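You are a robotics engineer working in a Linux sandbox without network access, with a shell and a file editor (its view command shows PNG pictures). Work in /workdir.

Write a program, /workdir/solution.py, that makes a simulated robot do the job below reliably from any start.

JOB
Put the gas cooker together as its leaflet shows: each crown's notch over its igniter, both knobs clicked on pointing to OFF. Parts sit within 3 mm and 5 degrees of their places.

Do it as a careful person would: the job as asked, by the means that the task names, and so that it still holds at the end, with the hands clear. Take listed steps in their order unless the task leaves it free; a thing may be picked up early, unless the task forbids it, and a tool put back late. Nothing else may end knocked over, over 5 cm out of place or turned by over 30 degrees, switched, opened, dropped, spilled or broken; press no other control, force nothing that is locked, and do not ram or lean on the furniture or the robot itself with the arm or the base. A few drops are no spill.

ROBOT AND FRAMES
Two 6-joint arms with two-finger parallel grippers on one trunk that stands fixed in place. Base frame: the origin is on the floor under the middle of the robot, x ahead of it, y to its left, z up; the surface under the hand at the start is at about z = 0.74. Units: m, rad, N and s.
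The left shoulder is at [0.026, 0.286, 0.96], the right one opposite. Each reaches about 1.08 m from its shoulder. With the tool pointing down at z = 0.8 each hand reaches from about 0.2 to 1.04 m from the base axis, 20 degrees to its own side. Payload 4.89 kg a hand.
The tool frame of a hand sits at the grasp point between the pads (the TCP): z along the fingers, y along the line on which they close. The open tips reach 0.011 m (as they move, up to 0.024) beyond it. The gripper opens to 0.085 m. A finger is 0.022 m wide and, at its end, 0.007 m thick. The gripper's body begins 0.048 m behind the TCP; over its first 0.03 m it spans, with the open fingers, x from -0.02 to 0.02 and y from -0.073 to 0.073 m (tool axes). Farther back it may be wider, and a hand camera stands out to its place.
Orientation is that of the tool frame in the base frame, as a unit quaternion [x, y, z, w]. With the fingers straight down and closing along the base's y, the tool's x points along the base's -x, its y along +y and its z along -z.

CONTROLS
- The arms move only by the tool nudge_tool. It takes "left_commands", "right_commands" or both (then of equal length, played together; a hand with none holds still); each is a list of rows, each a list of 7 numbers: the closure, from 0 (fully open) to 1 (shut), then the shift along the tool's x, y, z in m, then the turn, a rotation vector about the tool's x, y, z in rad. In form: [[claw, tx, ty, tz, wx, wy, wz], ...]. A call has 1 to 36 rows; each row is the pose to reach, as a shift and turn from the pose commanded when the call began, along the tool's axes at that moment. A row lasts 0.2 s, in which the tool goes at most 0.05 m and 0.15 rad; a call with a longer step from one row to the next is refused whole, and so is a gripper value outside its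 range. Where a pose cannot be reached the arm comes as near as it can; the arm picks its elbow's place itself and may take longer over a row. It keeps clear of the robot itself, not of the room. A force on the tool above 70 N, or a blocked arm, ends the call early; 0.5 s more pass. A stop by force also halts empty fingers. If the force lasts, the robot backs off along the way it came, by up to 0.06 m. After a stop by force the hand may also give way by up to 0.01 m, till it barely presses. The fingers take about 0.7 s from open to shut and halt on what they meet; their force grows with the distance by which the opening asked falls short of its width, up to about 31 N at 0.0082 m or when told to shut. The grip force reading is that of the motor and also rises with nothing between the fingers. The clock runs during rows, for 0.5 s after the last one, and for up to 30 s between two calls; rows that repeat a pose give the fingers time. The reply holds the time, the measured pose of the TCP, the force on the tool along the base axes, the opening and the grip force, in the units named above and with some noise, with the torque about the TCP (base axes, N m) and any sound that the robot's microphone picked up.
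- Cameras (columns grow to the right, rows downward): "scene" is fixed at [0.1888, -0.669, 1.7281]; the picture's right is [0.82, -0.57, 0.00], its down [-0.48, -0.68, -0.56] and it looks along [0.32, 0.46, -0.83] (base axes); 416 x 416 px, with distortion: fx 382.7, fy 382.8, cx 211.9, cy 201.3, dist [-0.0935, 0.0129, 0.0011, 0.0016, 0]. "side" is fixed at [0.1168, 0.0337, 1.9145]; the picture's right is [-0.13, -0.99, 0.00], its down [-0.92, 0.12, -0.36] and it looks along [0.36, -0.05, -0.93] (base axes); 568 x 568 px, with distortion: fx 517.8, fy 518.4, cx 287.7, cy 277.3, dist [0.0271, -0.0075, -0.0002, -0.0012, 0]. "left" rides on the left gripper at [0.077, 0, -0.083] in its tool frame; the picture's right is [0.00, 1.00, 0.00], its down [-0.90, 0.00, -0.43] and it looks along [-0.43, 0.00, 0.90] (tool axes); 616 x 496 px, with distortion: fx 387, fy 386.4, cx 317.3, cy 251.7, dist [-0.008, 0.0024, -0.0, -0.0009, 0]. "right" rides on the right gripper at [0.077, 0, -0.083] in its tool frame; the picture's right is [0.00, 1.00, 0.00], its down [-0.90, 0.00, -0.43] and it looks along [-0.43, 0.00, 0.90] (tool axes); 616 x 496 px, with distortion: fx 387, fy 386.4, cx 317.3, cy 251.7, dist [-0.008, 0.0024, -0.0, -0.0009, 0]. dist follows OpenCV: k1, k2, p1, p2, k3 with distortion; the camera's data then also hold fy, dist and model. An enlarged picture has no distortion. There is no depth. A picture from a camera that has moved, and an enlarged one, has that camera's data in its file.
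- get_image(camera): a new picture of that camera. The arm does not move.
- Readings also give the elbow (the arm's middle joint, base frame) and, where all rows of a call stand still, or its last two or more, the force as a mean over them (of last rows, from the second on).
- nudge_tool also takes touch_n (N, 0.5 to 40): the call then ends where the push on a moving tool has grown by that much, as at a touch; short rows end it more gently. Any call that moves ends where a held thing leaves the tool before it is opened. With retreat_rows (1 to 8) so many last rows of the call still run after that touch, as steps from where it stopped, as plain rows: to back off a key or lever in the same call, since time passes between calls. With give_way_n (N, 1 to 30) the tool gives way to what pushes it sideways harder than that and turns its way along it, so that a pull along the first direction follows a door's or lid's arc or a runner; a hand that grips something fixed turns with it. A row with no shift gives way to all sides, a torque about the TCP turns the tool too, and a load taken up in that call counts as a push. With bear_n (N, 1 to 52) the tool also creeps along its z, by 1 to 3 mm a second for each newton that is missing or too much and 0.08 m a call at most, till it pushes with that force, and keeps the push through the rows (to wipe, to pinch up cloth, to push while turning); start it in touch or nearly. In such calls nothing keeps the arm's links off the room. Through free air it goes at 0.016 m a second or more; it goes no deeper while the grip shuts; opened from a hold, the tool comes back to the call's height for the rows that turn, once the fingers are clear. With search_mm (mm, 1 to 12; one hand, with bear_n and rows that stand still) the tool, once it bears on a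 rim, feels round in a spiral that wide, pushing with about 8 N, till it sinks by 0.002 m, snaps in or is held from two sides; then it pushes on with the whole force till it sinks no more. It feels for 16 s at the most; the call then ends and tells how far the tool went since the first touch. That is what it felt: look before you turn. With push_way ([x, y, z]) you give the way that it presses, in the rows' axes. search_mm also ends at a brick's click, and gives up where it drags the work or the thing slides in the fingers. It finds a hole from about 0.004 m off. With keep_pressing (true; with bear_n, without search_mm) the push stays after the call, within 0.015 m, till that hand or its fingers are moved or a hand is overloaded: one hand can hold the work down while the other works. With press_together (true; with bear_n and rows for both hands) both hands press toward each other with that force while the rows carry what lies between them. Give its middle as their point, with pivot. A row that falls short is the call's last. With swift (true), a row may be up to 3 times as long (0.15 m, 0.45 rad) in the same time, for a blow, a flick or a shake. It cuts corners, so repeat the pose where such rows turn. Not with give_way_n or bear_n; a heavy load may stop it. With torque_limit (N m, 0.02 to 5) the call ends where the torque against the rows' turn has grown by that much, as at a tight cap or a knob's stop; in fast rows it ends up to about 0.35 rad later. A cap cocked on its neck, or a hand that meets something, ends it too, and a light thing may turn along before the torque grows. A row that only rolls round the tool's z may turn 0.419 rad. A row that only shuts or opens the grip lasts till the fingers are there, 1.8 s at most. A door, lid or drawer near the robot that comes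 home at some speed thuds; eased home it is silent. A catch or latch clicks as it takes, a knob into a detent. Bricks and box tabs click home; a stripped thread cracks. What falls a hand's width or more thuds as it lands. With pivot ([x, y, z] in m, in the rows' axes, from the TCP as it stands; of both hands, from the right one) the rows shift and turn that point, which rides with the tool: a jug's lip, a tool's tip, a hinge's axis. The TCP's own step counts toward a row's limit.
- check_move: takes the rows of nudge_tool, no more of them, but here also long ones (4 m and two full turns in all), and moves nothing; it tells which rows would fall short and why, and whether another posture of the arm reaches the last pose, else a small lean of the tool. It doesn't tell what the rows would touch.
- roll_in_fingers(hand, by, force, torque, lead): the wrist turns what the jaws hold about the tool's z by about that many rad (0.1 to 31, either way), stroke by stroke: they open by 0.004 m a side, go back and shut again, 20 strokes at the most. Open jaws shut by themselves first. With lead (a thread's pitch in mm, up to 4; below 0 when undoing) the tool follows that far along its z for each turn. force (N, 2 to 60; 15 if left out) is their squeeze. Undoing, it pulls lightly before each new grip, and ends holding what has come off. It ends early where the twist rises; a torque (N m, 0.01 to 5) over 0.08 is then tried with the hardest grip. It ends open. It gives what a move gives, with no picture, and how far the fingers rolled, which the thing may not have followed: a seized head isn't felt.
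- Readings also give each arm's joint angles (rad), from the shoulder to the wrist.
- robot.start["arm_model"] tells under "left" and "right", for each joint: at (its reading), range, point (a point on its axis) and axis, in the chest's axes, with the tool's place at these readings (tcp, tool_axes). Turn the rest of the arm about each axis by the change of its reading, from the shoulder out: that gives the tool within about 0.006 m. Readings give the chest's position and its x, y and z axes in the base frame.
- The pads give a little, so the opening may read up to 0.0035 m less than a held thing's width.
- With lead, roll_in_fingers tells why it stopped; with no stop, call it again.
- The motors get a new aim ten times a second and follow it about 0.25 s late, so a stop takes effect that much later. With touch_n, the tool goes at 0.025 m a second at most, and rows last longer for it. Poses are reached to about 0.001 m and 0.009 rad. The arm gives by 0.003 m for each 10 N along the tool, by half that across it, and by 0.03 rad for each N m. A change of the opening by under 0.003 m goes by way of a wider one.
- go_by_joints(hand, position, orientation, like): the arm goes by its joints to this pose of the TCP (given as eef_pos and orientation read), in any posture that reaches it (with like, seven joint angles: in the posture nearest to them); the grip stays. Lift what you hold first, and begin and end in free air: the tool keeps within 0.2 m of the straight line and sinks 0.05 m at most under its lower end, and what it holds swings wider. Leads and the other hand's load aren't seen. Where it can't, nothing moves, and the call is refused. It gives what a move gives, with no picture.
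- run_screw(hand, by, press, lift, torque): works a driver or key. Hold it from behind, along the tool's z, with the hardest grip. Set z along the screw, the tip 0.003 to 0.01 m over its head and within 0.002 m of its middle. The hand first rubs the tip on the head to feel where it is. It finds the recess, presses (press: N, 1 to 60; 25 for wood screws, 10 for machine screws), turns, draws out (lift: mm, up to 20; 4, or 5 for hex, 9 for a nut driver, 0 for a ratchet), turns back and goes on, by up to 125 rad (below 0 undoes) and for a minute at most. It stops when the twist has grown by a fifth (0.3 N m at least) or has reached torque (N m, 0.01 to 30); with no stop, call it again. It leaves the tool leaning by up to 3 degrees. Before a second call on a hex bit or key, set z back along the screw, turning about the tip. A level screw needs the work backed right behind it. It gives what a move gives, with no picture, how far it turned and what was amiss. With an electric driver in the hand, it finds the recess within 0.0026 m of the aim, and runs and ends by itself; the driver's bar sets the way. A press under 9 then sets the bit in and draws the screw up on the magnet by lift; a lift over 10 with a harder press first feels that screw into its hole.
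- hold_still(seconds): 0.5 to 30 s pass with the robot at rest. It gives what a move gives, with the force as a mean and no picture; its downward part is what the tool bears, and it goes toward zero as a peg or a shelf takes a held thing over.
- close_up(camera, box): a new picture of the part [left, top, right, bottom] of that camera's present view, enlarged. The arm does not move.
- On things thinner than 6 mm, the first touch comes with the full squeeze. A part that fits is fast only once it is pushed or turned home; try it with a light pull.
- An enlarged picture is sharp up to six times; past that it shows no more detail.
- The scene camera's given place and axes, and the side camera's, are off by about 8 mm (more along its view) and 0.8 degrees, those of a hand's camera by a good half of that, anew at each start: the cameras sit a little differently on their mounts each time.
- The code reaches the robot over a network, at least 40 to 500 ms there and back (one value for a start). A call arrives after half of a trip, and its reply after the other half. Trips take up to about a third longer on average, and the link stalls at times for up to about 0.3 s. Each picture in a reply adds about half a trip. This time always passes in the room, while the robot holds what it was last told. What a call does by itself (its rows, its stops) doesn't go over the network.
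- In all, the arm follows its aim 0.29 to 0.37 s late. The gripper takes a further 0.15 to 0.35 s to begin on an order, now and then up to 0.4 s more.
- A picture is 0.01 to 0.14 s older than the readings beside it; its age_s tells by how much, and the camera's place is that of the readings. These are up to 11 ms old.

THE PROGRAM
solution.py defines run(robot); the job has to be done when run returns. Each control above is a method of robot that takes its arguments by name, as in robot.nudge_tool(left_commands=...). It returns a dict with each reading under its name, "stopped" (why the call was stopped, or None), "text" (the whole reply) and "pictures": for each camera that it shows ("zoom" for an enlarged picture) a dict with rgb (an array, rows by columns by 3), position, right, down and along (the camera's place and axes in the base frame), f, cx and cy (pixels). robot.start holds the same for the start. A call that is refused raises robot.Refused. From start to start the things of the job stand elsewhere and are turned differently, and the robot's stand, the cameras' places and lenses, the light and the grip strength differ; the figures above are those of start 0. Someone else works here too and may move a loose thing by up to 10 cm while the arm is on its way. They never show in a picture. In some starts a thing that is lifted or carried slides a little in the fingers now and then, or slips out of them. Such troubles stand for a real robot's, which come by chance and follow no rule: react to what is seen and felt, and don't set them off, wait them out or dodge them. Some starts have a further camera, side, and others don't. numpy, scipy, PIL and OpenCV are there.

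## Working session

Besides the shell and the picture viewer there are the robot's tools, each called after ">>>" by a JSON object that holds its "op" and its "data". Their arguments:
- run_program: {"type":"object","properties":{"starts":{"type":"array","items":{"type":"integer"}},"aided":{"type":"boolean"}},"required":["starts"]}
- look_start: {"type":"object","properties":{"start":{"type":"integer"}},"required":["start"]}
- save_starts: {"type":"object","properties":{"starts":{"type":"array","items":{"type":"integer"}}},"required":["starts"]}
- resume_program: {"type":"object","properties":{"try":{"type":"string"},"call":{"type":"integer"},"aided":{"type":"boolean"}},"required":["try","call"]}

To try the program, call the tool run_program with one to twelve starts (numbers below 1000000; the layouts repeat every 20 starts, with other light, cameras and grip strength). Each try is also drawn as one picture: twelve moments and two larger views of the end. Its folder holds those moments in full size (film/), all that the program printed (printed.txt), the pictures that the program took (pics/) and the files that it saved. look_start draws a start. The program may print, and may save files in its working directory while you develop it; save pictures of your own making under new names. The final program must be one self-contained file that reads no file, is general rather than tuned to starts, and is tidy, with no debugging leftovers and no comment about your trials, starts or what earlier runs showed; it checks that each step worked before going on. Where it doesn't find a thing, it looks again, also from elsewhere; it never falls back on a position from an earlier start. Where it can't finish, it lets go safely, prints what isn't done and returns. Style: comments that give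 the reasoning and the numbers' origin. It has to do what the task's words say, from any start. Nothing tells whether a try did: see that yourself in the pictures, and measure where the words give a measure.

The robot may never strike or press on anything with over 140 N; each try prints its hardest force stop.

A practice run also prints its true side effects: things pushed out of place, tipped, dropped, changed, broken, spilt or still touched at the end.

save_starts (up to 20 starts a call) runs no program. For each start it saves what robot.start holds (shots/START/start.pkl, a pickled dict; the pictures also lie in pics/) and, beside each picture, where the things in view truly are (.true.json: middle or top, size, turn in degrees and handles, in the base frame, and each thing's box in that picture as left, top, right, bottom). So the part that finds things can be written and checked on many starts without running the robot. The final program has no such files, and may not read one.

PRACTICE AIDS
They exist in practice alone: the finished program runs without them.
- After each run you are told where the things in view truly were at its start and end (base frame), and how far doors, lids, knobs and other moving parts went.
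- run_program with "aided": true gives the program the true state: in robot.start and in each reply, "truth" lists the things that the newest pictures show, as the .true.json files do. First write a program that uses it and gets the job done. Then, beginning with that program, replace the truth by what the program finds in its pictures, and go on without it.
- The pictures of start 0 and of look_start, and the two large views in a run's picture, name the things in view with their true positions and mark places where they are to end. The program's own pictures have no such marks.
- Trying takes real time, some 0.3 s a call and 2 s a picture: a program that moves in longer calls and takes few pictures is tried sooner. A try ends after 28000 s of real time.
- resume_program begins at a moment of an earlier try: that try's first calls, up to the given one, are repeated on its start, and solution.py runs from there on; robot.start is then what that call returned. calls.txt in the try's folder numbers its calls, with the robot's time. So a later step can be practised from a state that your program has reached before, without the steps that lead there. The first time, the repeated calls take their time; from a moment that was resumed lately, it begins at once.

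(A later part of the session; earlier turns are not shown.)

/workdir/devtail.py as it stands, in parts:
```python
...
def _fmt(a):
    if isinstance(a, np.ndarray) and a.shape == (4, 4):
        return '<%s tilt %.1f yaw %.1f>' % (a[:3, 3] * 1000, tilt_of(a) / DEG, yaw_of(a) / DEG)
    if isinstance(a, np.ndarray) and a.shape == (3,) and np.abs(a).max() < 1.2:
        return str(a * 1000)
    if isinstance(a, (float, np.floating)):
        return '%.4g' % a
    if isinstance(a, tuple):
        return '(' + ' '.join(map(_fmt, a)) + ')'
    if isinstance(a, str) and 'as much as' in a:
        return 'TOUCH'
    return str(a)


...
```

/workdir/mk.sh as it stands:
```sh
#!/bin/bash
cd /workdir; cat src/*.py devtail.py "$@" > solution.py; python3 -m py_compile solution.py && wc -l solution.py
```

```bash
        hand.move(hand.pose @ shift(-Z * distance), step=0.015)
        hand.closure = 0.0

    def set_down(self, hand):
        """Lower the held part till it touches, and leave it there."""
        shape, held = hand.load
        height = apply(hand.pose @ held, shape.corners)[:, 2].min() - (hand.cooker[2, 3] - PLATE_HEIGHT)
        hand.move(shift(-Z * (height + 3 * MM)) @ hand.pose, step=0.004, touch_n=5)
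        part = Part(shape, hand.pose @ held, CERTAIN)
        note('set down', shape.name, part.pose, hand.pose, self.hands[0].readings['stopped'])
        self.remember(part)
        self.leads[shape] = part.middle
        # One that is let go at a tilt tips toward the hand, which has to leave it room.
        self.let_go(hand, 0.035 + shape.width * (tilt_of(part.pose) > 20 * DEG))

    def lay_down(self, hand):
        """Lay the held part on a free spot of the table, as nearly upright as the grip allows."""
        (shape, held), terrain = hand.load, self.terrain()
        spots = self.free_spots(hand, shape, hand.pose[:3, 3], terrain)
        cost, pose = best_resting(hand, shape, held, spots, self.grip.points, terrain)
        note('lay down', shape.name, cost, pose)
        if cost < HOPELESS:
            self.used_spots.append(apply(pose, shape.middle) * [1, 1, 0] + (terrain.table + BOARD) * Z)
            self.travel(hand, shift(Z * 0.012) @ pose @ inverse(held))
        self.set_down(hand)

    # ----- fitting and checking -----

    def measure_in_hand(self, hand):
        """Measure from a picture how the part sits in the fingers."""
        shape, held = hand.load
        view = hand.look()
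        guess, axes = view.tool @ held, view.tool[:3, :3]
        # Between flat pads a part tends to slide, or else to swing about the line on which they close.
        # The slope of a small black part is hard to see, so there the plainer accounts get a head start.
        accounts = [(0.0, spread((6, 6, 6), (12, 12, 12)))]
        if shape.kind in ('cap', 'knob'):
            accounts += [(0.1, spread((6, 6, 6), (FIXED, 12, FIXED), axes)), (0.18, spread((6, 6, 6), (FIXED,) * 3))]

        def best_fit(guesses, reach):
            trials = [(*settle(shape, start, [view], reach, prior), bonus) for start in guesses for bonus, prior in accounts]
            return max(trials, key=lambda trial: trial[0] + trial[2])[:2]

        match, pose = best_fit([guess], 3)
        if match < 0.65:
            pinch = apply(view.tool, Z * (finger_reach(hand.opening) - 5 * MM))
            guesses = [shift(axes @ [x * MM, 0, z * MM]) @ turned(guess, axes[:, 1] * swung * DEG, pinch)
                       for x, z, swung in ((0, 0, 0), (-7, 0, 0), (7, 0, 0), (0, 7, 0), (0, 0, -10), (0, 0, 10), (0, 0, -22), (0, 0, 22))]
            match, pose = max((match + 0.05, pose), best_fit(guesses, 6), key=lambda trial: trial[0])
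        note('in hand', shape.name, match, inverse(view.tool) @ pose, held, view=view, pose=pose, shape=shape)
        if match < 0.3:
            raise Trouble(f'the {shape.name} cannot be made out in the fingers')
        hand.load = shape, inverse(view.tool) @ pose

    def place(self, hand, step):
        """Carry the held part to its place, line it up there and lower it onto its seat."""
        shape, terrain = step.shape, self.terrain()
        goal = best_placing(hand, shape, hand.load[1], hand.cooker @ step.place, self.grip.points, terrain)[1]
        entry = ENTRY[shape.kind] + 3 * MM
        hover = entry + (17 if shape.kind in ('pan', 'crown') else 9) * MM

        def over(height):
            return shift(Z * height) @ goal @ inverse(hand.load[1])

        self.travel(hand, over(hover))
        for _ in range(4):
            self.measure_in_hand(hand)
            if awkwardness(hand, over(0), self.grip.points, terrain) > 2 * BLOCKED:
                raise Trouble(f'the {shape.name} has shifted too far in the fingers')
            hand.move(over(hover), over(entry), step=0.01)
            if gap(hand.pose, over(entry))[0] > 1.2 * MM:
                hand.move(over(entry))
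            note('entry', (hand.pose[:3, 3] - over(entry)[:3, 3]))
            hand.heard = ''
            stopped = hand.move(over(-2.5 * MM), step=0.003, touch_n=7)
            short = hand.pose[2, 3] - over(0)[2, 3]
            note('lowered', stopped, short, hand.pose[:3, 3] - over(0)[:3, 3], hand.reading('wrist_force'))
            if shape is KNOB and not hand.clicked:
                # The hole has next to no play, so the hand feels round for the spindle.
                hand.play([hand.pose] * 10, bear_n=15, search_mm=3)
                note('search', hand.clicked, hand.pose[:3, 3] - over(0)[:3, 3])
            if hand.clicked if shape is KNOB else short < 3.5 * MM:
                self.leads[shape] = step.middle
                self.let_go(hand)
                return
            hand.move(shift(Z * (hover - short)) @ hand.pose, step=0.01)
        raise Trouble(f'the {step.name} would not go down onto its seat')

    def sits_right(self, hand, step, views, strictness=1.0):
        """Whether these views show a part in its place."""
        shape, goal = step.shape, hand.cooker @ step.place
        others = [part for part in self.fitted + [Part(COOKER, self.cooker)] if part is not step
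                  and (part.shape.cue == shape.cue or part in self.fitted and part.covers(step))]
        views = [view.without([hull for part in others for hull in part.hulls()]) for view in views]
        # A slope has to be clearly the better account, as a shadow's edge can pass for one.
        (level, pose), (sloping, other) = (settle(shape, goal, views, 3, prior) for prior in (LEVEL, NEAR))
        if sloping > level + (0.1 if shape.kind in ('cap', 'knob') else 0.03):
            level, pose = sloping, other
        pointed = not shape.pointer or point_the_way(shape, pose, views)[1] > 0.25
        sights = support(shape, pose, views)[1]
        note('check', step.name, len(views), level, sights, pointed, misfit(shape, pose, goal), view=views[-1], pose=pose, shape=shape)
        return pointed and sights > 0.4 and level > 0.4 * strictness and misfit(shape, pose, goal) < 1 / strictness

    def check(self, hand, step):
        """Look whether a part sits in its place; a close call is decided with more pictures from other sides."""
        views = []
        for back, inward, strictness in ((0.07, 0.0, 1.3), (-0.02, 0.05, 1.1), (0.03, -0.07, 1.0)):
            views.append(self.view_of(hand, step.middle, back, inward, 0.19))
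            if len(views) == 1 and self.follow_cooker(hand, views[0], [step]):
                return self.check(hand, step)
            if self.sits_right(hand, step, views, strictness):
                return True
        return False

    def review(self):
        """Check all fitted parts again, and take back the steps that no longer hold."""
        self.in_doubt = False
        for step in sorted(self.fitted, key=lambda step: step.size):
            # A cap hides its crown, but could not sit right if the crown did not.
            hidden = step.shape.kind == 'crown' and any(top.covers(step) for top in self.fitted)
            if not hidden and not self.check(self.hand_for(step.middle), step):
                print(f'The {step.name} no longer sits right.')
                self.fitted.remove(step)
                self.remember(Part(step.shape, step.pose))

    # ----- the whole -----

    def advance(self, step):
        """Handle one part: the one for this step, or whatever has to be laid aside first."""
        covering = [other for other in self.fitted if other.covers(step)]
        if covering and not self.in_the_way:
            self.take_away(max(covering, key=self.steps.index))
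        shape = self.in_the_way[-1] if self.in_the_way else step.shape
        hand, part, views = self.find(shape, self.leads.get(shape), step.middle)
        self.leads[shape] = part.middle
        aim = None if self.in_the_way else step
        if aim and misfit(shape, part.pose, hand.cooker @ step.place) < 1 and self.check(hand, step):
            self.loose.remove(part)     # it has come to rest in its place
        else:
            cost, grip, straight = self.plan(hand, part, aim)
            note('grip', shape.name, hand.name, cost, straight, part.pose, grip and part.pose @ grip.tool)
            if cost > BLOCKED and self.make_room(hand, part, aim, cost):
                return
            if cost > HOPELESS:
                raise Trouble(f'the fingers cannot get at the {shape.name}')
            self.in_doubt |= bool(over_cooker(self.cooker, part.middle, shape.width / 2))
            self.pick(hand, part, views, grip)
            if not straight:
                self.lay_down(hand)
                del self.in_the_way[-1:]
                return
            self.place(hand, step)
            if not self.check(hand, step):
                self.remember(Part(shape, step.pose))
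                raise Trouble(f'the {step.name} does not sit right')
        self.fitted.append(step)
        del self.leads[shape]
        self.failed, self.used_spots = [], []

    def recover(self, trouble):
        """After a mishap: lay down what is held, and get the fingers clear."""
        print(f'Trouble: {trouble}.')
        if isinstance(trouble, Dropped):
            self.leads[trouble.shape] = np.array([*trouble.point[:2], self.cooker[2, 3] - 0.03])
        for hand in self.hands:
            if hand.closure:
                self.in_doubt |= bool(over_cooker(self.cooker, hand.pose[:3, 3], 0.02))
                for action in (self.lay_down, self.set_down):
                    try:
                        if hand.load:
                            action(hand)
                    except Dropped as dropped:
                        return self.recover(dropped)
                    except Trouble as further:
                        print(f'Trouble: {further}.')
                if hand.closure:
                    self.let_go(hand)

    def assemble(self):
        self.survey({step.shape for step in self.steps}, self.find_cooker())
        # Ten tries would do if nothing went wrong.
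        for _ in range(50):
            try:
                if self.undone():
                    self.advance(self.undone()[0])
                if not self.undone() or self.in_doubt and not self.in_the_way:
                    self.review()
                if not self.undone():
                    return
            except Trouble as trouble:
                self.recover(trouble)

    def run(self):
        try:
            self.assemble()
        except (Missing, Trouble) as reason:
            print(f'Stopped: {reason}.')
        for hand in self.hands:
            self.park(hand)
        names = ', '.join(step.name for step in self.undone())
        print(f'Not done: {names}.' if names else 'The cooker is put together.')


def run(robot):
    Job(robot).run()
E
python3 - <<'E'
p='src/e_hand.py'; s=open(p).read()
s=s.replace('''class Dropped(Trouble):''','''class Missing(Exception):
    """A thing was not found, however it was looked for; the job cannot go on."""


class Dropped(Trouble):''')
open(p,'w').write(s)
p='devtail.py'; s=open(p).read()
s=s.replace("r = self.readings\n","r = self.readings\n")
s=s.replace("_fc = Job.find_cooker","_fc = Bench.find_cooker").replace("Job.find_cooker = _dev_fc","Bench.find_cooker = _dev_fc").replace("_sv = Job.survey","_sv = Bench.survey").replace("Job.survey = _dev_sv","Bench.survey = _dev_sv")
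s=s.replace("""' '.join('%.2f@%d,%d' % (b, *(p[:2, 3] * 1000)) for b, p in self.loose[s])""","""' '.join('%.2f@%d,%d' % (p.sure, *(p.middle[:2] * 1000)) for p in self.loose if p.shape is s and p.sure > 0.3)""")
open(p,'w').write(s)
p='dbg.py'; s=open(p).read()
s=s.replace("open('/workdir/built.py','w').write(_src)","_src+='\\ndef note(*a,**k): pass\\n'\nif open('/workdir/built.py').read()!=_src: open('/workdir/built.py','w').write(_src)")
open(p,'w').write(s)
E
cat > t16.py <<'E'
from cases import *
class FakeRobot:
    start=pickle.load(open('shots/0/start.pkl','rb'))
def job_for(c):
    j=Job(FakeRobot)
    for h in j.hands: h.cooker=c['cooker']
    j.set_cooker(c['cooker'])
    j.fitted=[s for s in j.steps for n,p in c['fitted'] if n==s.shape.name and norm(p[:2,3]-s.place[:2,3])<.002]
    return j
if __name__=='__main__':
  for k,c in enumerate(cases()):
    if k==16 or (len(sys.argv)>1 and str(k) not in sys.argv[1:]): continue
    s=c['shape']; j=job_for(c)
    for n,f in c['loose'].items():
        for b,p in f:
            if b>.5 and n!=s.name: j.remember(Part(SHAPES[n],p,b))
    m,p=make_out(s,shift(c['c']-s.middle),j.masked(cviews(c)[:2],s,c['c']),c['cooker'],j.terrain())
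    part=Part(s,p,m); j.remember(part); step=next(x for x in j.undone() if x.shape is s); h=j.hand_for(part.middle); t0=time.time()
    cost,g,straight=j.plan(h,part,step); t1=time.time()
    out=f"{k} {s.name} {c['truth']['tilt']} cost {cost:.1f} {'direct' if straight else 'relay'} t {t1-t0:.1f}"
    if g:
        out+=f" lean {180-tilt_of(p@g.tool)/DEG:.0f} pen {g.penalty:.1f}"
        if not straight:
            T=j.terrain([part]); rc,rp=best_resting(h,s,inverse(g.tool),j.free_spots(h,s,part.middle,T),g.points,T)
            tool=rp@g.tool
            out+=f" | rest {rc:.1f} tilt {tilt_of(rp)/DEG:.0f} lean {180-tilt_of(tool)/DEG:.0f} dir {np.round(tool[:2,2],1)} at {np.round(tool[:3,3]*1000)}"
    if cost>BLOCKED: out+=' room %s'%j.make_room(h,part,step,cost)
    print(out,flush=True)
E
OMP_NUM_THREADS=1 python3 t16.py
```

```text
0 large crown 180 cost 4.0 relay t 1.7 lean 60 pen 2.5 | rest 8.4 tilt 75 lean 45 dir [ 0.5 -0.5] at [ 482. -430.  784.]
1 small crown 35 cost 0.8 relay t 1.2 lean 16 pen 0.5 | rest 0.6 tilt 0 lean 30 dir [-0.4 -0.3] at [533. 183. 779.]
2 small cap 24 cost 0.9 direct t 0.0 lean 24 pen 0.0
3 grid 28 cost 0.6 direct t 0.0 lean 28 pen 0.0
4 knob 25 cost 0.7 direct t 0.1 lean 24 pen 0.0
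5 knob 0 cost 0.2 direct t 0.1 lean 0 pen 0.0
6 large cap 90 cost 1.1 relay t 1.6 lean 43 pen 0.5 | rest 2.2 tilt 30 lean 15 dir [-0.3  0. ] at [ 602. -360.  777.]
7 small cap 25 cost 1.4 direct t 0.0 lean 24 pen 0.0
8 grid 23 cost 0.2 direct t 0.0 lean 24 pen 0.0
9 grid 18 cost 0.1 direct t 0.0 lean 18 pen 0.0
10 knob 163 cost 1.0 relay t 3.1 lean 33 pen 0.5 | rest 5.4 tilt 62 lean 73 dir [-0.8  0.5] at [ 613. -331.  770.]
11 large cap 19 cost 0.2 direct t 0.0 lean 18 pen 0.0
12 small cap 46 cost 4.6 relay t 1.2 lean 10 pen 2.5 | rest 0.8 tilt 0 lean 45 dir [-0.5  0.5] at [503. 296. 776.]
13 grid 180 cost 4.1 relay t 1.1 lean 47 pen 1.5 | rest 5.3 tilt 62 lean 72 dir [-0.2  0.9] at [674. 255. 856.]
14 grid 180 cost 3.3 relay t 0.9 lean 46 pen 0.5 | rest 5.1 tilt 62 lean 72 dir [ 0.5 -0.8] at [ 621. -541.  856.]
15 knob 138 cost 11.8 relay t 1.1 lean 26 pen 1.5 | rest 5.3 tilt 62 lean 73 dir [-0.8  0.5] at [ 636. -333.  772.]
17 large crown 0 cost 1.1 direct t 0.0 lean 0 pen 0.8
18 large cap 0 cost 0.1 direct t 0.0 lean 0 pen 0.0
19 grid 141 cost 0.7 relay t 0.6 lean 23 pen 0.5 | rest 4.9 tilt 55 lean 79 dir [-0.4  0.9] at [646. 313. 850.]
20 grid 30 cost 0.3 direct t 0.0 lean 30 pen 0.0
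21 knob 0 cost 0.3 direct t 0.0 lean 0 pen 0.0
22 knob 0 cost 0.1 direct t 0.0 lean 0 pen 0.0
23 large cap 180 cost 8.8 relay t 1.6 lean 30 pen 2.5 | rest 14.4 tilt 85 lean 65 dir [-0.8  0.5] at [ 474. -368.  778.]
24 grid 180 cost 2.8 relay t 0.8 lean 46 pen 0.5 | rest 4.8 tilt 62 lean 72 dir [0.9 0.2] at [563. 352. 856.]
25 grid 23 cost 0.2 direct t 0.1 lean 23 pen 0.0
26 knob 0 cost 0.6 direct t 0.1 lean 0 pen 0.0
27 small drip pan 15 cost 0.1 direct t 0.1 lean 20 pen 0.0
28 large cap 180 cost 4.1 relay t 1.4 lean 28 pen 2.5 | rest 11.0 tilt 75 lean 75 dir [-1.  0.] at [ 526. -260.  774.]
29 small cap 8 cost 0.0 direct t 0.0 lean 0 pen 0.0
30 grid 33 cost 0.3 direct t 0.0 lean 33 pen 0.0
31 knob 90 cost 1.0 relay t 2.1 lean 30 pen 0.5 | rest 2.0 tilt 30 lean 30 dir [0.5 0.1] at [734. 318. 778.]
32 knob 138 cost 4.1 relay t 0.9 lean 31 pen 1.5 | rest 9.7 tilt 75 lean 75 dir [-0.9  0.3] at [ 570. -230.  772.]
```

```bash
cd /workdir && python3 - <<'E'
p='devtail.py'; s=open(p).read()
s=s.replace("""    if isinstance(a, (float, np.floating)):
        return '%.4g' % a""","""    if isinstance(a, (float, np.floating)):
        return '%.3g' % a""")
open(p,'w').write(s)
E
./mk.sh && python3 -m pyflakes solution.py 2>/dev/null | head
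```

```text
1866 solution.py
```

>>> {"op": "run_program", "data": {"starts": [5,6,9,18,15,19], "aided": true}}

```text
start 5: the program ran to its end; ended at 545 s after 297 calls; force stops 0; side effects: none; picture: runs/015_start5/film.png
truly, at the start (base frame, m): cooker body middle [0.604, -0.02, 0.788], turned -90.0 degrees; large drip pan middle [0.487, -0.388, 0.756], turned -18.0 degrees; large burner crown middle [0.507, -0.267, 0.76], turned 75.0 degrees; large cooker ring cap middle [0.589, -0.267, 0.756], turned -90.0 degrees; square cooker grid middle [0.743, -0.366, 0.776], turned 142.0 degrees; small drip pan middle [0.502, 0.406, 0.756], turned -9.0 degrees; small burner crown middle [0.514, 0.273, 0.76], turned 40.0 degrees; small cooker ring cap middle [0.618, 0.27, 0.756], turned -160.0 degrees; square cooker grid middle [0.74, 0.451, 0.772], turned -70.0 degrees; gas knob middle [0.78, -0.085, 0.754], turned 89.0 degrees; gas knob middle [0.705, 0.27, 0.762], turned -178.0 degrees; parts board middle [0.634, 0.342, 0.744], turned -84.0 degrees; parts board middle [0.604, -0.352, 0.744], turned -90.0 degrees
truly, at the end (base frame, m): cooker body middle [0.604, -0.02, 0.788], turned -90.0 degrees; large drip pan middle [0.627, 0.073, 0.81], turned 28.0 degrees; large burner crown middle [0.627, 0.072, 0.826], turned 180.0 degrees; large cooker ring cap middle [0.627, 0.072, 0.839], turned -120.0 degrees; square cooker grid middle [0.627, -0.113, 0.83], turned -180.0 degrees; small drip pan middle [0.627, -0.112, 0.81], turned -99.0 degrees; small burner crown middle [0.627, -0.112, 0.826], turned 180.0 degrees; small cooker ring cap middle [0.628, -0.113, 0.839], turned -162.0 degrees; square cooker grid middle [0.628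, 0.072, 0.83], turned 90.0 degrees; gas knob middle [0.505, -0.112, 0.818], turned -90.0 degrees; gas knob middle [0.505, 0.072, 0.818], turned -90.0 degrees; parts board middle [0.604, -0.352, 0.744], turned -90.0 degrees; parts board middle [0.634, 0.342, 0.744], turned -84.0 degrees
Trouble: the fingers did not get down to the small cap.
Trouble: the fingers did not get down to the knob.
The cooker is put together.

start 6: the program ran to its end; ended at 688 s after 378 calls; force stops 0; side effects: none; picture: runs/015_start6/film.png
truly, at the start (base frame, m): cooker body middle [0.554, -0.07, 0.788], turned -90.0 degrees; large drip pan middle [0.41, -0.533, 0.754], turned -170.0 degrees; large burner crown middle [0.378, -0.329, 0.757], turned 172.0 degrees; large cooker ring cap middle [0.539, -0.317, 0.756], turned -90.0 degrees; square cooker grid middle [0.608, -0.451, 0.776], turned -76.0 degrees; small drip pan middle [0.49, 0.394, 0.756], turned -82.0 degrees; small burner crown middle [0.464, 0.172, 0.76], turned 98.0 degrees; small cooker ring cap middle [0.439, 0.29, 0.756], turned 75.0 degrees; square cooker grid middle [0.669, 0.351, 0.772], turned 122.0 degrees; gas knob middle [0.743, -0.342, 0.754], turned 127.0 degrees; gas knob middle [0.692, 0.17, 0.762], turned -113.0 degrees; parts board middle [0.56, 0.272, 0.744], turned -92.0 degrees; parts board middle [0.554, -0.402, 0.744], turned -90.0 degrees; gas cooker leaflet middle [0.877, -0.053, 0.873], turned -91.0 degrees
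truly, at the end (base frame, m): cooker body middle [0.554, -0.07, 0.788], turned -90.0 degrees; large drip pan middle [0.577, 0.022, 0.81], turned 114.0 degrees; large burner crown middle [0.578, 0.022, 0.826], turned -180.0 degrees; large cooker ring cap middle [0.578, 0.022, 0.839], turned 35.0 degrees; square cooker grid middle [0.578, -0.162, 0.83], turned -90.0 degrees; small drip pan middle [0.578, -0.162, 0.81], turned -175.0 degrees; small burner crown middle [0.578, -0.163, 0.826], turned 177.0 degrees; small cooker ring cap middle [0.578, -0.163, 0.839], turned 44.0 degrees; square cooker grid middle [0.577, 0.021, 0.83], turned 180.0 degrees; gas knob middle [0.455, -0.162, 0.818], turned -91.0 degrees; gas knob middle [0.455, 0.022, 0.818], turned -90.0 degrees; parts board middle [0.554, -0.402, 0.744], turned -90.0 degrees; parts board middle [0.56, 0.272, 0.744], turned -92.0 degrees
Trouble: the large cap slipped out of the fingers.
Trouble: the small cap slipped out of the fingers.
Trouble: the grid slipped out of the fingers.
The cooker is put together.

start 9: the program ran to its end; ended at 533 s after 254 calls; force stops 0; side effects: none; picture: runs/015_start9/film.png
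truly, at the start (base frame, m): cooker body middle [0.604, 0.03, 0.788], turned -90.0 degrees; large drip pan middle [0.513, -0.421, 0.756], turned 125.0 degrees; large burner crown middle [0.454, -0.259, 0.76], turned -25.0 degrees; large cooker ring cap middle [0.592, -0.254, 0.756], turned 22.0 degrees; square cooker grid middle [0.722, -0.398, 0.772], turned -158.0 degrees; small drip pan middle [0.472, 0.399, 0.756], turned 167.0 degrees; small burner crown middle [0.428, 0.262, 0.755], turned 4.0 degrees; small cooker ring cap middle [0.632, 0.319, 0.756], turned -128.0 degrees; square cooker grid middle [0.735, 0.48, 0.772], turned -178.0 degrees; gas knob middle [0.782, -0.225, 0.754], turned 26.0 degrees; gas knob middle [0.779, 0.275, 0.759], turned 65.0 degrees; parts board middle [0.604, 0.362, 0.744], turned -90.0 degrees; parts board middle [0.604, -0.33, 0.744], turned -84.0 degrees
truly, at the end (base frame, m): cooker body middle [0.604, 0.03, 0.788], turned -90.0 degrees; large drip pan middle [0.629, 0.121, 0.81], turned 154.0 degrees; large burner crown middle [0.628, 0.121, 0.826], turned -180.0 degrees; large cooker ring cap middle [0.627, 0.121, 0.839], turned 53.0 degrees; square cooker grid middle [0.627, -0.062, 0.83], turned 90.0 degrees; small drip pan middle [0.627, -0.062, 0.81], turned -102.0 degrees; small burner crown middle [0.628, -0.062, 0.826], turned -180.0 degrees; small cooker ring cap middle [0.628, -0.063, 0.839], turned -158.0 degrees; square cooker grid middle [0.628, 0.121, 0.83], turned -90.0 degrees; gas knob middle [0.505, -0.062, 0.818], turned -90.0 degrees; gas knob middle [0.505, 0.122, 0.818], turned -88.0 degrees; parts board middle [0.604, 0.362, 0.744], turned -90.0 degrees; parts board middle [0.604, -0.33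, 0.744], turned -84.0 degrees
The cooker is put together.

start 18: the program ran to its end; ended at 503 s after 259 calls; force stops 0; side effects: none; picture: runs/015_start18/film.png
truly, at the start (base frame, m): cooker body middle [0.604, 0.03, 0.788], turned -90.0 degrees; large drip pan middle [0.478, -0.466, 0.755], turned -20.0 degrees; large burner crown middle [0.478, -0.256, 0.76], turned -137.0 degrees; large cooker ring cap middle [0.612, -0.401, 0.756], turned -171.0 degrees; square cooker grid middle [0.758, -0.36, 0.772], turned 175.0 degrees; small drip pan middle [0.477, 0.503, 0.755], turned 39.0 degrees; small burner crown middle [0.495, 0.306, 0.76], turned -110.0 degrees; small cooker ring cap middle [0.73, 0.274, 0.756], turned 89.0 degrees; square cooker grid middle [0.731, 0.483, 0.772], turned 135.0 degrees; gas knob middle [0.425, -0.115, 0.754], turned -165.0 degrees; gas knob middle [0.553, 0.399, 0.762], turned -174.0 degrees; parts board middle [0.611, 0.371, 0.744], turned -87.0 degrees; parts board middle [0.598, -0.326, 0.744], turned -82.0 degrees; gas cooker leaflet middle [0.918, 0.066, 0.873], turned -87.0 degrees
truly, at the end (base frame, m): cooker body middle [0.604, 0.03, 0.788], turned -90.0 degrees; large drip pan middle [0.627, 0.122, 0.81], turned 86.0 degrees; large burner crown middle [0.628, 0.122, 0.826], turned -180.0 degrees; large cooker ring cap middle [0.628, 0.123, 0.839], turned -126.0 degrees; square cooker grid middle [0.628, -0.062, 0.83], turned -180.0 degrees; small drip pan middle [0.628, -0.063, 0.81], turned -5.0 degrees; small burner crown middle [0.627, -0.062, 0.826], turned -179.0 degrees; small cooker ring cap middle [0.627, -0.063, 0.839], turned 30.0 degrees; square cooker grid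 middle [0.628, 0.121, 0.83], turned -90.0 degrees; gas knob middle [0.505, 0.122, 0.818], turned -90.0 degrees; gas knob middle [0.505, -0.062, 0.818], turned -90.0 degrees; parts board middle [0.598, -0.326, 0.744], turned -82.0 degrees; parts board middle [0.611, 0.371, 0.744], turned -87.0 degrees
The cooker is put together.

start 15: the program ran to its end; ended at 467 s after 235 calls; force stops 0; side effects: none; picture: runs/015_start15/film.png
truly, at the start (base frame, m): cooker body middle [0.55, 0.062, 0.788], turned 180.0 degrees; large drip pan middle [0.441, -0.431, 0.756], turned 102.0 degrees; large burner crown middle [0.431, -0.232, 0.76], turned -36.0 degrees; large cooker ring cap middle [0.539, -0.217, 0.756], turned -90.0 degrees; square cooker grid middle [0.692, -0.336, 0.776], turned -42.0 degrees; small drip pan middle [0.474, 0.474, 0.756], turned -178.0 degrees; small burner crown middle [0.491, 0.362, 0.76], turned -66.0 degrees; small cooker ring cap middle [0.497, 0.25, 0.756], turned -156.0 degrees; square cooker grid middle [0.7, 0.418, 0.772], turned -98.0 degrees; gas knob middle [0.512, -0.112, 0.754], turned -82.0 degrees; gas knob middle [0.694, 0.286, 0.762], turned 132.0 degrees; parts board middle [0.561, 0.364, 0.744], turned -91.0 degrees; parts board middle [0.554, -0.302, 0.744], turned -90.0 degrees; gas cooker leaflet middle [0.862, 0.014, 0.873], turned -90.0 degrees
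truly, at the end (base frame, m): cooker body middle [0.55, 0.062, 0.788], turned 180.0 degrees; large drip pan middle [0.643, 0.038, 0.81], turned -169.0 degrees; large burner crown middle [0.642, 0.037, 0.826], turned 90.0 degrees; large cooker ring cap middle [0.641, 0.037, 0.839], turned -75.0 degrees; square cooker grid middle [0.642, 0.037, 0.83], turned -90.0 degrees; small drip pan middle [0.459, 0.039, 0.81], turned -133.0 degrees; small burner crown middle [0.458, 0.038, 0.826], turned 90.0 degrees; small cooker ring cap middle [0.459, 0.037, 0.839], turned -111.0 degrees; square cooker grid middle [0.458, 0.037, 0.83], turned -90.0 degrees; gas knob middle [0.458, 0.161, 0.818], turned 180.0 degrees; gas knob middle [0.642, 0.161, 0.818], turned -180.0 degrees; parts board middle [0.554, -0.302, 0.744], turned -90.0 degrees; parts board middle [0.561, 0.364, 0.744], turned -91.0 degrees
The cooker is put together.

start 19: the program ran to its end; ended at 814 s after 354 calls; force stops 0; side effects: none; picture: runs/015_start19/film.png
truly, at the start (base frame, m): cooker body middle [0.604, -0.07, 0.788], turned -90.0 degrees; large drip pan middle [0.519, -0.508, 0.756], turned 19.0 degrees; large burner crown middle [0.494, -0.317, 0.76], turned -145.0 degrees; large cooker ring cap middle [0.589, -0.317, 0.756], turned -90.0 degrees; square cooker grid middle [0.738, -0.451, 0.772], turned 78.0 degrees; small drip pan middle [0.523, 0.385, 0.756], turned -141.0 degrees; small burner crown middle [0.447, 0.172, 0.76], turned 168.0 degrees; small cooker ring cap middle [0.589, 0.177, 0.756], turned -90.0 degrees; square cooker grid middle [0.702, 0.389, 0.772], turned -143.0 degrees; gas knob middle [0.776, -0.288, 0.76], turned 1.0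 degrees; gas knob middle [0.753, 0.257, 0.762], turned 3.0 degrees; parts board middle [0.604, 0.262, 0.744], turned -90.0 degrees; parts board middle [0.604, -0.402, 0.744], turned -90.0 degrees
truly, at the end (base frame, m): cooker body middle [0.604, -0.07, 0.788], turned -90.0 degrees; large drip pan middle [0.627, 0.022, 0.81], turned -97.0 degrees; large burner crown middle [0.628, 0.023, 0.826], turned 180.0 degrees; large cooker ring cap middle [0.628, 0.023, 0.839], turned 0.0 degrees; square cooker grid middle [0.627, -0.163, 0.83], turned 90.0 degrees; small drip pan middle [0.627, -0.162, 0.81], turned -21.0 degrees; small burner crown middle [0.628, -0.162, 0.826], turned 177.0 degrees; small cooker ring cap middle [0.629, -0.162, 0.839], turned -60.0 degrees; square cooker grid middle [0.628, 0.021, 0.83], turned -90.0 degrees; gas knob middle [0.505, -0.162, 0.818], turned -90.0 degrees; gas knob middle [0.505, 0.022, 0.818], turned -90.0 degrees; parts board middle [0.604, 0.262, 0.744], turned -90.0 degrees; parts board middle [0.604, -0.402, 0.744], turned -90.0 degrees
Trouble: the large drip pan has shifted too far in the fingers.
Trouble: the large drip pan has shifted too far in the fingers.
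Trouble: the large drip pan has shifted too far in the fingers.
Trouble: the large drip pan has shifted too far in the fingers.
The cooker is put together.
```

```bash
cd /workdir && ls && wc -l src/*.py && cat mk.sh lg.sh && cat devtail.py
```

```text
__pycache__
ba.py
ba2.py
built.py
cal007.pkl
cases.py
data.py
dbg.py
dev_scatter.py
devtail.py
ex1.py
ex2.py
ex3.py
ex4.py
ex5.py
he0.npy
lg.sh
lib0.py
meas.py
mk.sh
mont.py
pics
runs
shelf.py
shots
solution.py
src
src_v1
start0
t1.py
t10.py
t11.py
t12.py
t13.py
t14.py
t15.py
t16.py
t2.py
t3.py
t4.py
t5.py
t6.py
t7.py
t8.py
t9.py
truthlib.py
tumble_dev.py
v
  111 src/a_geometry.py
  167 src/b_shapes.py
  262 src/c_view.py
  286 src/d_find.py
  145 src/e_hand.py
  211 src/f_plan.py
  606 src/g_job.py
 1788 total
#!/bin/bash
cd /workdir; cat src/*.py devtail.py "$@" > solution.py; python3 -m py_compile solution.py && wc -l solution.py
#!/bin/bash
# lg.sh run [grep pattern]
sed -e 's/stopped in row/row/; s/the commanded pose is now the measured one//; s/<\[ */</g; s/  */ /g' runs/$1/log.txt | grep -E "${2:-.}" | cut -c1-${3:-220}


# ---- development only ----
import pickle as _pk, time as _tm
np.set_printoptions(precision=1, suppress=True, linewidth=200)
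_LOG = open('log.txt', 'w')
_print = print
def print(*a, **k):
    _print(*a, **k)
    if 'file' not in k:
        _print(*a, file=_LOG, flush=True)
_D = {'n': 0, 'truth': None, 'job': None}
_NAMES = {'large drip pan': 'large drip pan', 'small drip pan': 'small drip pan', 'large crown': 'large burner crown', 'small crown': 'small burner crown',
          'large cap': 'large cooker ring cap', 'small cap': 'small cooker ring cap', 'grid': 'square cooker grid', 'knob': 'gas knob'}


def _fmt(a):
    if isinstance(a, np.ndarray) and a.shape == (4, 4):
        return '<%s tilt %.1f yaw %.1f>' % (a[:3, 3] * 1000, tilt_of(a) / DEG, yaw_of(a) / DEG)
    if isinstance(a, np.ndarray) and a.shape == (3,) and np.abs(a).max() < 1.2:
        return str(a * 1000)
    if isinstance(a, (float, np.floating)):
        return '%.3g' % a
    if isinstance(a, tuple):
        return '(' + ' '.join(map(_fmt, a)) + ')'
    if isinstance(a, str) and 'as much as' in a:
        return 'TOUCH'
    return str(a)


def note(*a, view=None, pose=None, shape=None):
    extra = ''
    if view is not None and getattr(view, 'truth', None):
        ts = [t for t in view.truth if t['name'] == _NAMES[shape.name]]
        if ts:
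            m = apply(pose, shape.middle)
            t = min(ts, key=lambda t: norm(t['centre'] - m))
            extra = ' | vs truth %s tilt %.1f/%s yaw %.1f' % ((m - t['centre']) * 1000, tilt_of(pose) / DEG, t['tilt'],
                                                          wrap(yaw_of(pose) - (t['yaw'] + 90 * (shape.kind == 'knob')) * DEG, shape.period) / DEG if shape.period else 0)
    print('  [%d p%d]' % (_D.get('calls', 0), _D['n'] - 1), *map(_fmt, a), extra, flush=True, file=_LOG)


_look = Hand.look
def _dev_look(self):
    rep = self.robot.get_image(camera=self.name)
    _D['calls'] = _D.get('calls', 0) + 1
    p = rep['pictures'][self.name]
    v = View(p, self.pose, self.mount, self.opening)
    v.truth = rep.get('truth')
    _pk.dump({**{k: x for k, x in p.items() if k != 'rgb'}, 'png': cv2.imencode('.png', p['rgb'])[1], 'tool': self.pose, 'mount': self.mount, 'w': self.opening,
              'hand': self.name, 'cooker': self.cooker, 'truth': v.truth, 'load': self.load and (self.load[0].name, self.load[1])}, open('v%03d.pkl' % _D['n'], 'wb'))
    _D['n'] += 1
    return v
Hand.look = _dev_look
_play = Hand.play
def _dev_play(self, poses, **options):
    _D['calls'] = _D.get('calls', 0) + 1
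    try:
        return _play(self, poses, **options)
    finally:
        r = self.readings
        other = {k: r.pop(k) for k in list(r) if not k.startswith(('left', 'right', 'chest')) and k not in ('pictures', 'truth', 'text', 't', 'stopped', 'arm_model')}
        other = {k: v for k, v in other.items() if not k.startswith(('stopped in', 'hardest', 'stops so', 'row '))}
        if other or (r['stopped'] and 'as much as' not in r['stopped']):
            note('call', self.name, r['stopped'], other, self.pose, self.reading('wrist_force'))
Hand.play = _dev_play
_fc = Bench.find_cooker
def _dev_fc(self):
    out = _fc(self)
    for h in self.hands:
        note('cooker', h.name, h.cooker, h.mount[:3, 3])
    return out
Bench.find_cooker = _dev_fc
_sv = Bench.survey
def _dev_sv(self, shapes, views=()):
    _sv(self, shapes, views)
    note('survey', '; '.join(s.name + ' ' + ' '.join('%.2f@%d,%d' % (p.sure, *(p.middle[:2] * 1000)) for p in self.loose if p.shape is s and p.sure > 0.3) for s in shapes))
Bench.survey = _dev_sv
```

```bash
cd /workdir && cat src/a_geometry.py src/b_shapes.py
```

```text
import copy
import functools
import itertools

import cv2
import numpy as np
from scipy import ndimage, optimize
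from scipy.spatial.transform import Rotation

MM = 0.001
DEG = np.pi / 180
X, Y, Z = np.eye(3)
TABLE = 0.74  # the stated height of the work surface; only a first guess, till the cooker is measured


# ---------------------------------------------------------------------------
# Poses (4 x 4 matrices) and point sets
# ---------------------------------------------------------------------------

def frame(axes=None, origin=(0, 0, 0)):
    pose = np.eye(4)
    if axes is not None:
        pose[:3, :3] = axes
    pose[:3, 3] = origin
    return pose


def shift(vector):
    return frame(None, vector)


def turn(rotation_vector):
    return frame(cv2.Rodrigues(np.asarray(rotation_vector, float))[0])


def turned(pose, rotation_vector, about=None):
    """The pose turned about a point (its own origin if none is given), in base axes."""
    about = pose[:3, 3] if about is None else np.asarray(about)
    return shift(about) @ turn(rotation_vector) @ shift(-about) @ pose


def inverse(pose):
    return frame(pose[:3, :3].T, -pose[:3, :3].T @ pose[:3, 3])


def apply(pose, points):
    return np.asarray(points) @ pose[:3, :3].T + pose[:3, 3]


def rotation_vector(axes):
    return Rotation.from_matrix(axes).as_rotvec()


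def swing(start, end):
    """The shortest rotation that takes one unit vector to another."""
    axis = np.cross(start, end)
    sine = np.linalg.norm(axis)
    angle = np.arctan2(sine, np.dot(start, end))
    return axis / sine * angle if sine > 1e-9 else X * angle


def norm(vector):
    return np.linalg.norm(vector, axis=-1)


def wrap(angle, period=2 * np.pi):
    return (angle + period / 2) % period - period / 2


def tilt_of(pose):
    return np.arccos(np.clip(pose[2, 2], -1, 1))


def yaw_of(pose):
    return np.arctan2(pose[1, 0], pose[0, 0])


def gap(pose, other):
    """The distance and the angle between two poses."""
    return norm(pose[:3, 3] - other[:3, 3]), norm(rotation_vector(pose[:3, :3].T @ other[:3, :3]))


def heading(angle):
    return np.stack([np.cos(angle), np.sin(angle), np.zeros_like(angle)], axis=-1)


def circle(radius, z, count=48):
    return radius * heading(np.arange(count) * 2 * np.pi / count) + z * Z


def line(start, end, count):
    """Evenly spaced points between two ends given in mm."""
    return np.linspace(start, end, count) * MM


def lathe(*profile, count=48):
    """Corner points of a solid of revolution, from (radius, height) pairs in mm."""
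    return np.vstack([circle(r * MM, z * MM, count) for r, z in profile])


def block(xs, ys, zs):
    """Corner points of a box, from its spans in mm."""
    return np.array(list(itertools.product(xs, ys, zs))) * MM


def rod(start, end, radius):
    """Corner points of a round wire with rounded ends, all in mm."""
    start, end = np.array(start) * MM, np.array(end) * MM
    length = norm(end - start) / MM
    ends = [(radius, 0), (0.7 * radius, -0.7 * radius), (radius, length), (0.7 * radius, length + 0.7 * radius)]
    return apply(shift(start) @ turn(swing(Z, (end - start) / norm(end - start))), lathe(*ends, count=16))


# ---------------------------------------------------------------------------
# The parts, the cooker and the gripper. All sizes (mm) were measured in
# enlarged pictures from a calibrated hand camera. A part's origin lies on its
# axis, level with its lowest point, and its z points up when it is fitted.
# ---------------------------------------------------------------------------

class Shape:
    """What is known of one type of thing.

    hulls: convex pieces; their common outline is looked for with the edge test named by cue.
    sketch: for the rough search, a feature map's name, points that show it and points that do not.
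    skeleton: rings and strokes that show whichever way up it lies.
    marks: further edges, as (points, tangents, side they are seen from, cue).
    pointer: points along the notch or stripe, which lies on x, and the step to the ground beside it.
    spigot: the radius and length (mm) of the stub on its underside.
    period: the turn about z after which it looks the same; 0 if it is round.
    solids: the pieces that a finger can hit, if it is hollow.
    """

    def __init__(self, kind, name, width, hulls, cue, sketch, skeleton=(), marks=(), pointer=None, spigot=None,
                 period=0.0, solids=None):
        self.kind, self.name, self.width, self.hulls, self.cue = kind, name, width * MM, hulls, cue
        self.feature, self.on, self.off = sketch
        self.skeleton, self.marks, self.pointer, self.spigot, self.period = skeleton, marks, pointer, spigot, period
        self.solids = solids or hulls
        self.corners = np.vstack(hulls + ([lathe((spigot[0], 0), count=16)] if spigot else []))
        self.height = self.corners[:, 2].max()
        self.middle = Z * self.height / 2


def ring(radius, z, side=0, cue=None, count=72):
    points = circle(radius * MM, z * MM, count)
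    return points, np.cross(Z, points), side, cue


def stroke(start, end, side=0, cue=None, count=8):
    return line(start, end, count), np.tile(np.subtract(end, start) * MM, (count, 1)), side, cue


def fourfold(pieces):
    return [apply(turn(Z * k * np.pi / 2), piece) for k in range(4) for piece in pieces]


def pan_shape(name, burner):
    rim, hole = burner + 26, burner + 1.6
    marks = [ring(rim, 16, 1, 'any'), ring(rim - 3.3, 16, 1, 'any'), ring(rim - 9, 3, 1, 'any'), ring(hole, 3, 1, 'any'),
             ring(rim - 7, 0, -1, 'any'), ring(hole, 0, -1, 'any')]
    sketch = 'edge', lathe((rim - 1, 16), (rim - 9, 3), (hole, 3)), lathe((rim + 8, 16), (hole + 8, 3), (hole - 8, 3))
    wall = lathe((rim - 5, 16), (rim, 16), count=24).reshape(2, 24, 3)
    solids = [lathe((rim, 3))] + [np.vstack(wall[:, [k - 1, k]]) for k in range(24)]
    return Shape('pan', name + ' drip pan', 2 * rim, [lathe((rim - 7, 0), (rim, 16))], 'any', sketch,
                 [ring(rim, 16, count=24), ring(hole, 1.5, count=16)], marks, solids=solids)


def crown_shape(name, burner):
    hub, bore, half = burner - 8, burner - 16.7, 11.5 * DEG
    marks = [ring(burner, 24, 1, 'any'), ring(hub, 24, 1, 'hub'), ring(hub, 10, -1, 'hub'), ring(bore, 0, -1, 'any', 36)]
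    for angle, span in ((half, (hub + 1.5, burner - 1.5)), (-half, (burner - 1.5, hub + 1.5))):
        ends = np.outer(span, heading(angle))
        marks += [stroke(*(ends + 24 * Z), 1, 'brass'), stroke(*(ends + 10 * Z), -1, 'brass')]
    sketch = 'brass', lathe((burner - 5, 20), (burner - 3, 20)), lathe((burner + 9, 20), (hub - 7, 24))
    pointer = line((hub + 2, 0, 24), (burner - 2, 0, 24), 5), 1.7 * half * burner * MM * Y
    return Shape('crown', name + ' crown', 2 * burner, [lathe((burner, 10), (burner, 24))], 'brass', sketch,
                 [ring(burner, 24, 1, count=20), ring(burner, 10, -1, count=20)], marks, pointer, (burner - 13.3, 10), 2 * np.pi)


def cap_shape(name, burner):
    rim, spigot = burner + 0.5, burner - 17.4
    hulls = [lathe((rim, 8), (rim, 13.5), (0.7 * rim, 15.2), (0.3 * rim, 16)), lathe((spigot - 1, 0), (spigot, 1.5), (spigot, 8))]
    # The glossy side mirrors the ground, so the face's own edge is often the clearer one.
    marks = [ring(rim, 13.5, 1, 'any'), ring(rim, 8, -1, 'any')]
    sketch = 'dark', lathe((0.4 * rim, 14), (rim - 8, 14), (rim - 4, 14)), lathe((rim + 6, 12), (rim + 9, 12))
    return Shape('cap', name + ' cap', 2 * rim, hulls, 'dark', sketch,
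                 [ring(rim, 13.5, 1, count=20), ring(rim, 8, -1, count=20)], marks, spigot=(spigot, 8))


def grid_shape():
    # A quarter of it: a side of the frame, a leg, and the two lengths of a pan support.
    wires = [((68, -68, 30), (68, 68, 30)), ((68, 68, 2), (68, 68, 30)), ((68, 0, 30), (63, 0, 52)), ((63, 0, 52), (28, 0, 52))]
    on = fourfold([line((68, -68, 30), (68, 68, 30), 24), line((63, 0, 52), (28, 0, 52), 3)])
    off = fourfold([line((x, -55, 30), (x, 55, 30), 12) for x in (57, 79)])
    skeleton = [stroke(*ends, count=count) for ends, count in zip(fourfold(wires), (6, 2, 1, 3) * 4)]
    return Shape('grid', 'grid', 142, fourfold([rod(*ends, 2.75) for ends in wires]), 'dark',
                 ('wire', np.vstack(on), np.vstack(off)), skeleton, period=np.pi / 2)


def knob_shape():
    ridge = np.vstack([block((-16.5, 16.5), (-4, 4), (15, 27)), block((-15.5, 15.5), (-5, 5), (15, 27.5))])
    marks = [stroke((3, y, 28), (13.5, y, 28), 1, 'any') for y in (-1.6, 1.6)] + [ring(18, 0, -1, 'any', 36)]
    sketch = 'dark', lathe((10, 16), (14, 16)), lathe((26, 12), (29, 12))
    pointer = line((4, 0, 28), (13, 0, 28), 7), 3.8 * MM * Y
    return Shape('knob', 'knob', 36, [lathe((18, 0), (18, 15), (17, 16)), ridge], 'dark', sketch,
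                 [ring(18, 15, 1, count=20), ring(18, 0, -1, count=20)], marks, pointer, period=2 * np.pi)


BURNER_RADIUS = {'large': 29, 'small': 23}
PANS = {size: pan_shape(size, r) for size, r in BURNER_RADIUS.items()}
CROWNS = {size: crown_shape(size, r) for size, r in BURNER_RADIUS.items()}
CAPS = {size: cap_shape(size, r) for size, r in BURNER_RADIUS.items()}
GRID, KNOB = grid_shape(), knob_shape()

# The cooker's origin lies on its top plate midway between the burners; x points
# from the knobs to the burners (the way to OFF) and y to the large burner.
BURNER_AT = {'large': np.array([0, 92, 0]) * MM, 'small': np.array([0, -92, 0]) * MM}
SPINDLE_OFFSET = np.array([-123, 0, 0]) * MM
PLATE_HEIGHT = 62 * MM
BODY = np.array([(-160, 90), (-188, 188)]) * MM
PLATE = block(*BODY / MM, (0,))
SOCKETS = np.array([at + corner for at in BURNER_AT.values() for corner in block((-68, 68), (-68, 68), (0,))])
SOCKET = Shape('socket', 'socket', 18, [lathe((9, 0), (9, 7), count=32)], 'dark',
               ('dark', lathe((3, 5), (6, 5), count=8), lathe((18, 5), count=16)))
COOKER = Shape('cooker', 'cooker', 376, [SOCKET.corners + at for at in SOCKETS], 'dark',
               ('dark', *(np.vstack([points + at for at in SOCKETS]) for points in (SOCKET.on, SOCKET.off))), period=np.pi)

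# The tool with its fingers straight down, and the hand camera's stated place (it leans 25.5 degrees toward them).
DOWN = turn(Y * np.pi)
CAMERA_LEAN = np.arcsin(0.4305)
CAMERA_ON_TOOL = shift((0.077, 0, -0.083)) @ turn(-Y * CAMERA_LEAN) @ turn(Z * np.pi / 2)
FULL_OPENING = 85 * MM


def cooker_hulls():
    """The body with its gas inlet, and all that stands on it."""
    hulls = [block(BODY[0] / MM, BODY[1] / MM, (-62, 0)), block((90, 112), (-188, 0), (-62, -25))]
    hulls += COOKER.hulls
    for size, at in BURNER_AT.items():
        radius = BURNER_RADIUS[size]
        hulls += [lathe((radius, 0), (radius, 22)) + at, lathe((2, 22), (2, 34), count=8) + at - (radius - 4.5) * MM * X,
                  lathe((8.5, 0), (4, 17), count=8) + at + SPINDLE_OFFSET]
    return hulls


def finger_reach(opening):
    """How far the tips stand beyond the TCP. The fingers swing on 57.5 mm links,
    which gives the stated 11 mm when open and 24 mm when shut."""
    return (np.sqrt(57.5 ** 2 - (opening / MM / 2 - 5.5) ** 2) - 33) * MM


def gripper_hulls(opening):
    """Convex pieces round the fingers and their links, in the tool frame."""
    half, tip = opening / MM / 2, finger_reach(opening) / MM
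    one = [block((-11, 11), (half, half + 7), (tip - 38, tip)),
           np.vstack([block((-8, 8), (half + 7, half + 13), (tip - 5,)), block((-8, 8), (half + 7, half + 17), (tip - 14, tip - 40))]),
           np.vstack([block((-14, 14), (half + 2, half + 22), (tip - 39, tip - 52)), block((-14, 14), (half + 36,), (tip - 50, tip - 60))]),
           np.vstack([block((-20, 20), (half + 2, half + 20), (tip - 46,)), block((-20, 20), (5, 70), (-85,))])]
    return one + [piece * [1, -1, 1] for piece in one]


@functools.lru_cache(64)
def hand_points(opening, later):
    """Points all over the gripper, its camera and its flange, and on the pads at a later opening, for collision checks."""
    hulls = gripper_hulls(opening) + gripper_hulls(later)[::4]
    hulls += [block((20, 105), (-30, 30), (-125, -68)), lathe((45, -85), (45, -200), count=6)]
    shares = np.linspace(0, 1, 5)[:, None, None]
    pairs = [np.triu_indices(len(hull), 1) for hull in hulls]
    points = np.vstack([(shares * hull[a] + (1 - shares) * hull[b]).reshape(-1, 3) for hull, (a, b) in zip(hulls, pairs)])
    return np.unique(points.round(4), axis=0)


WRIST_HOUSING = lathe((20, -75), (55, -55), (75, 0), count=8)


def wrist_points(joints):
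    """Points round the lower halves of the wrist joints' housings (0.06 m in radius), with some room to spare."""
    return (joints[:, None] + WRIST_HOUSING).reshape(-1, 3)
```

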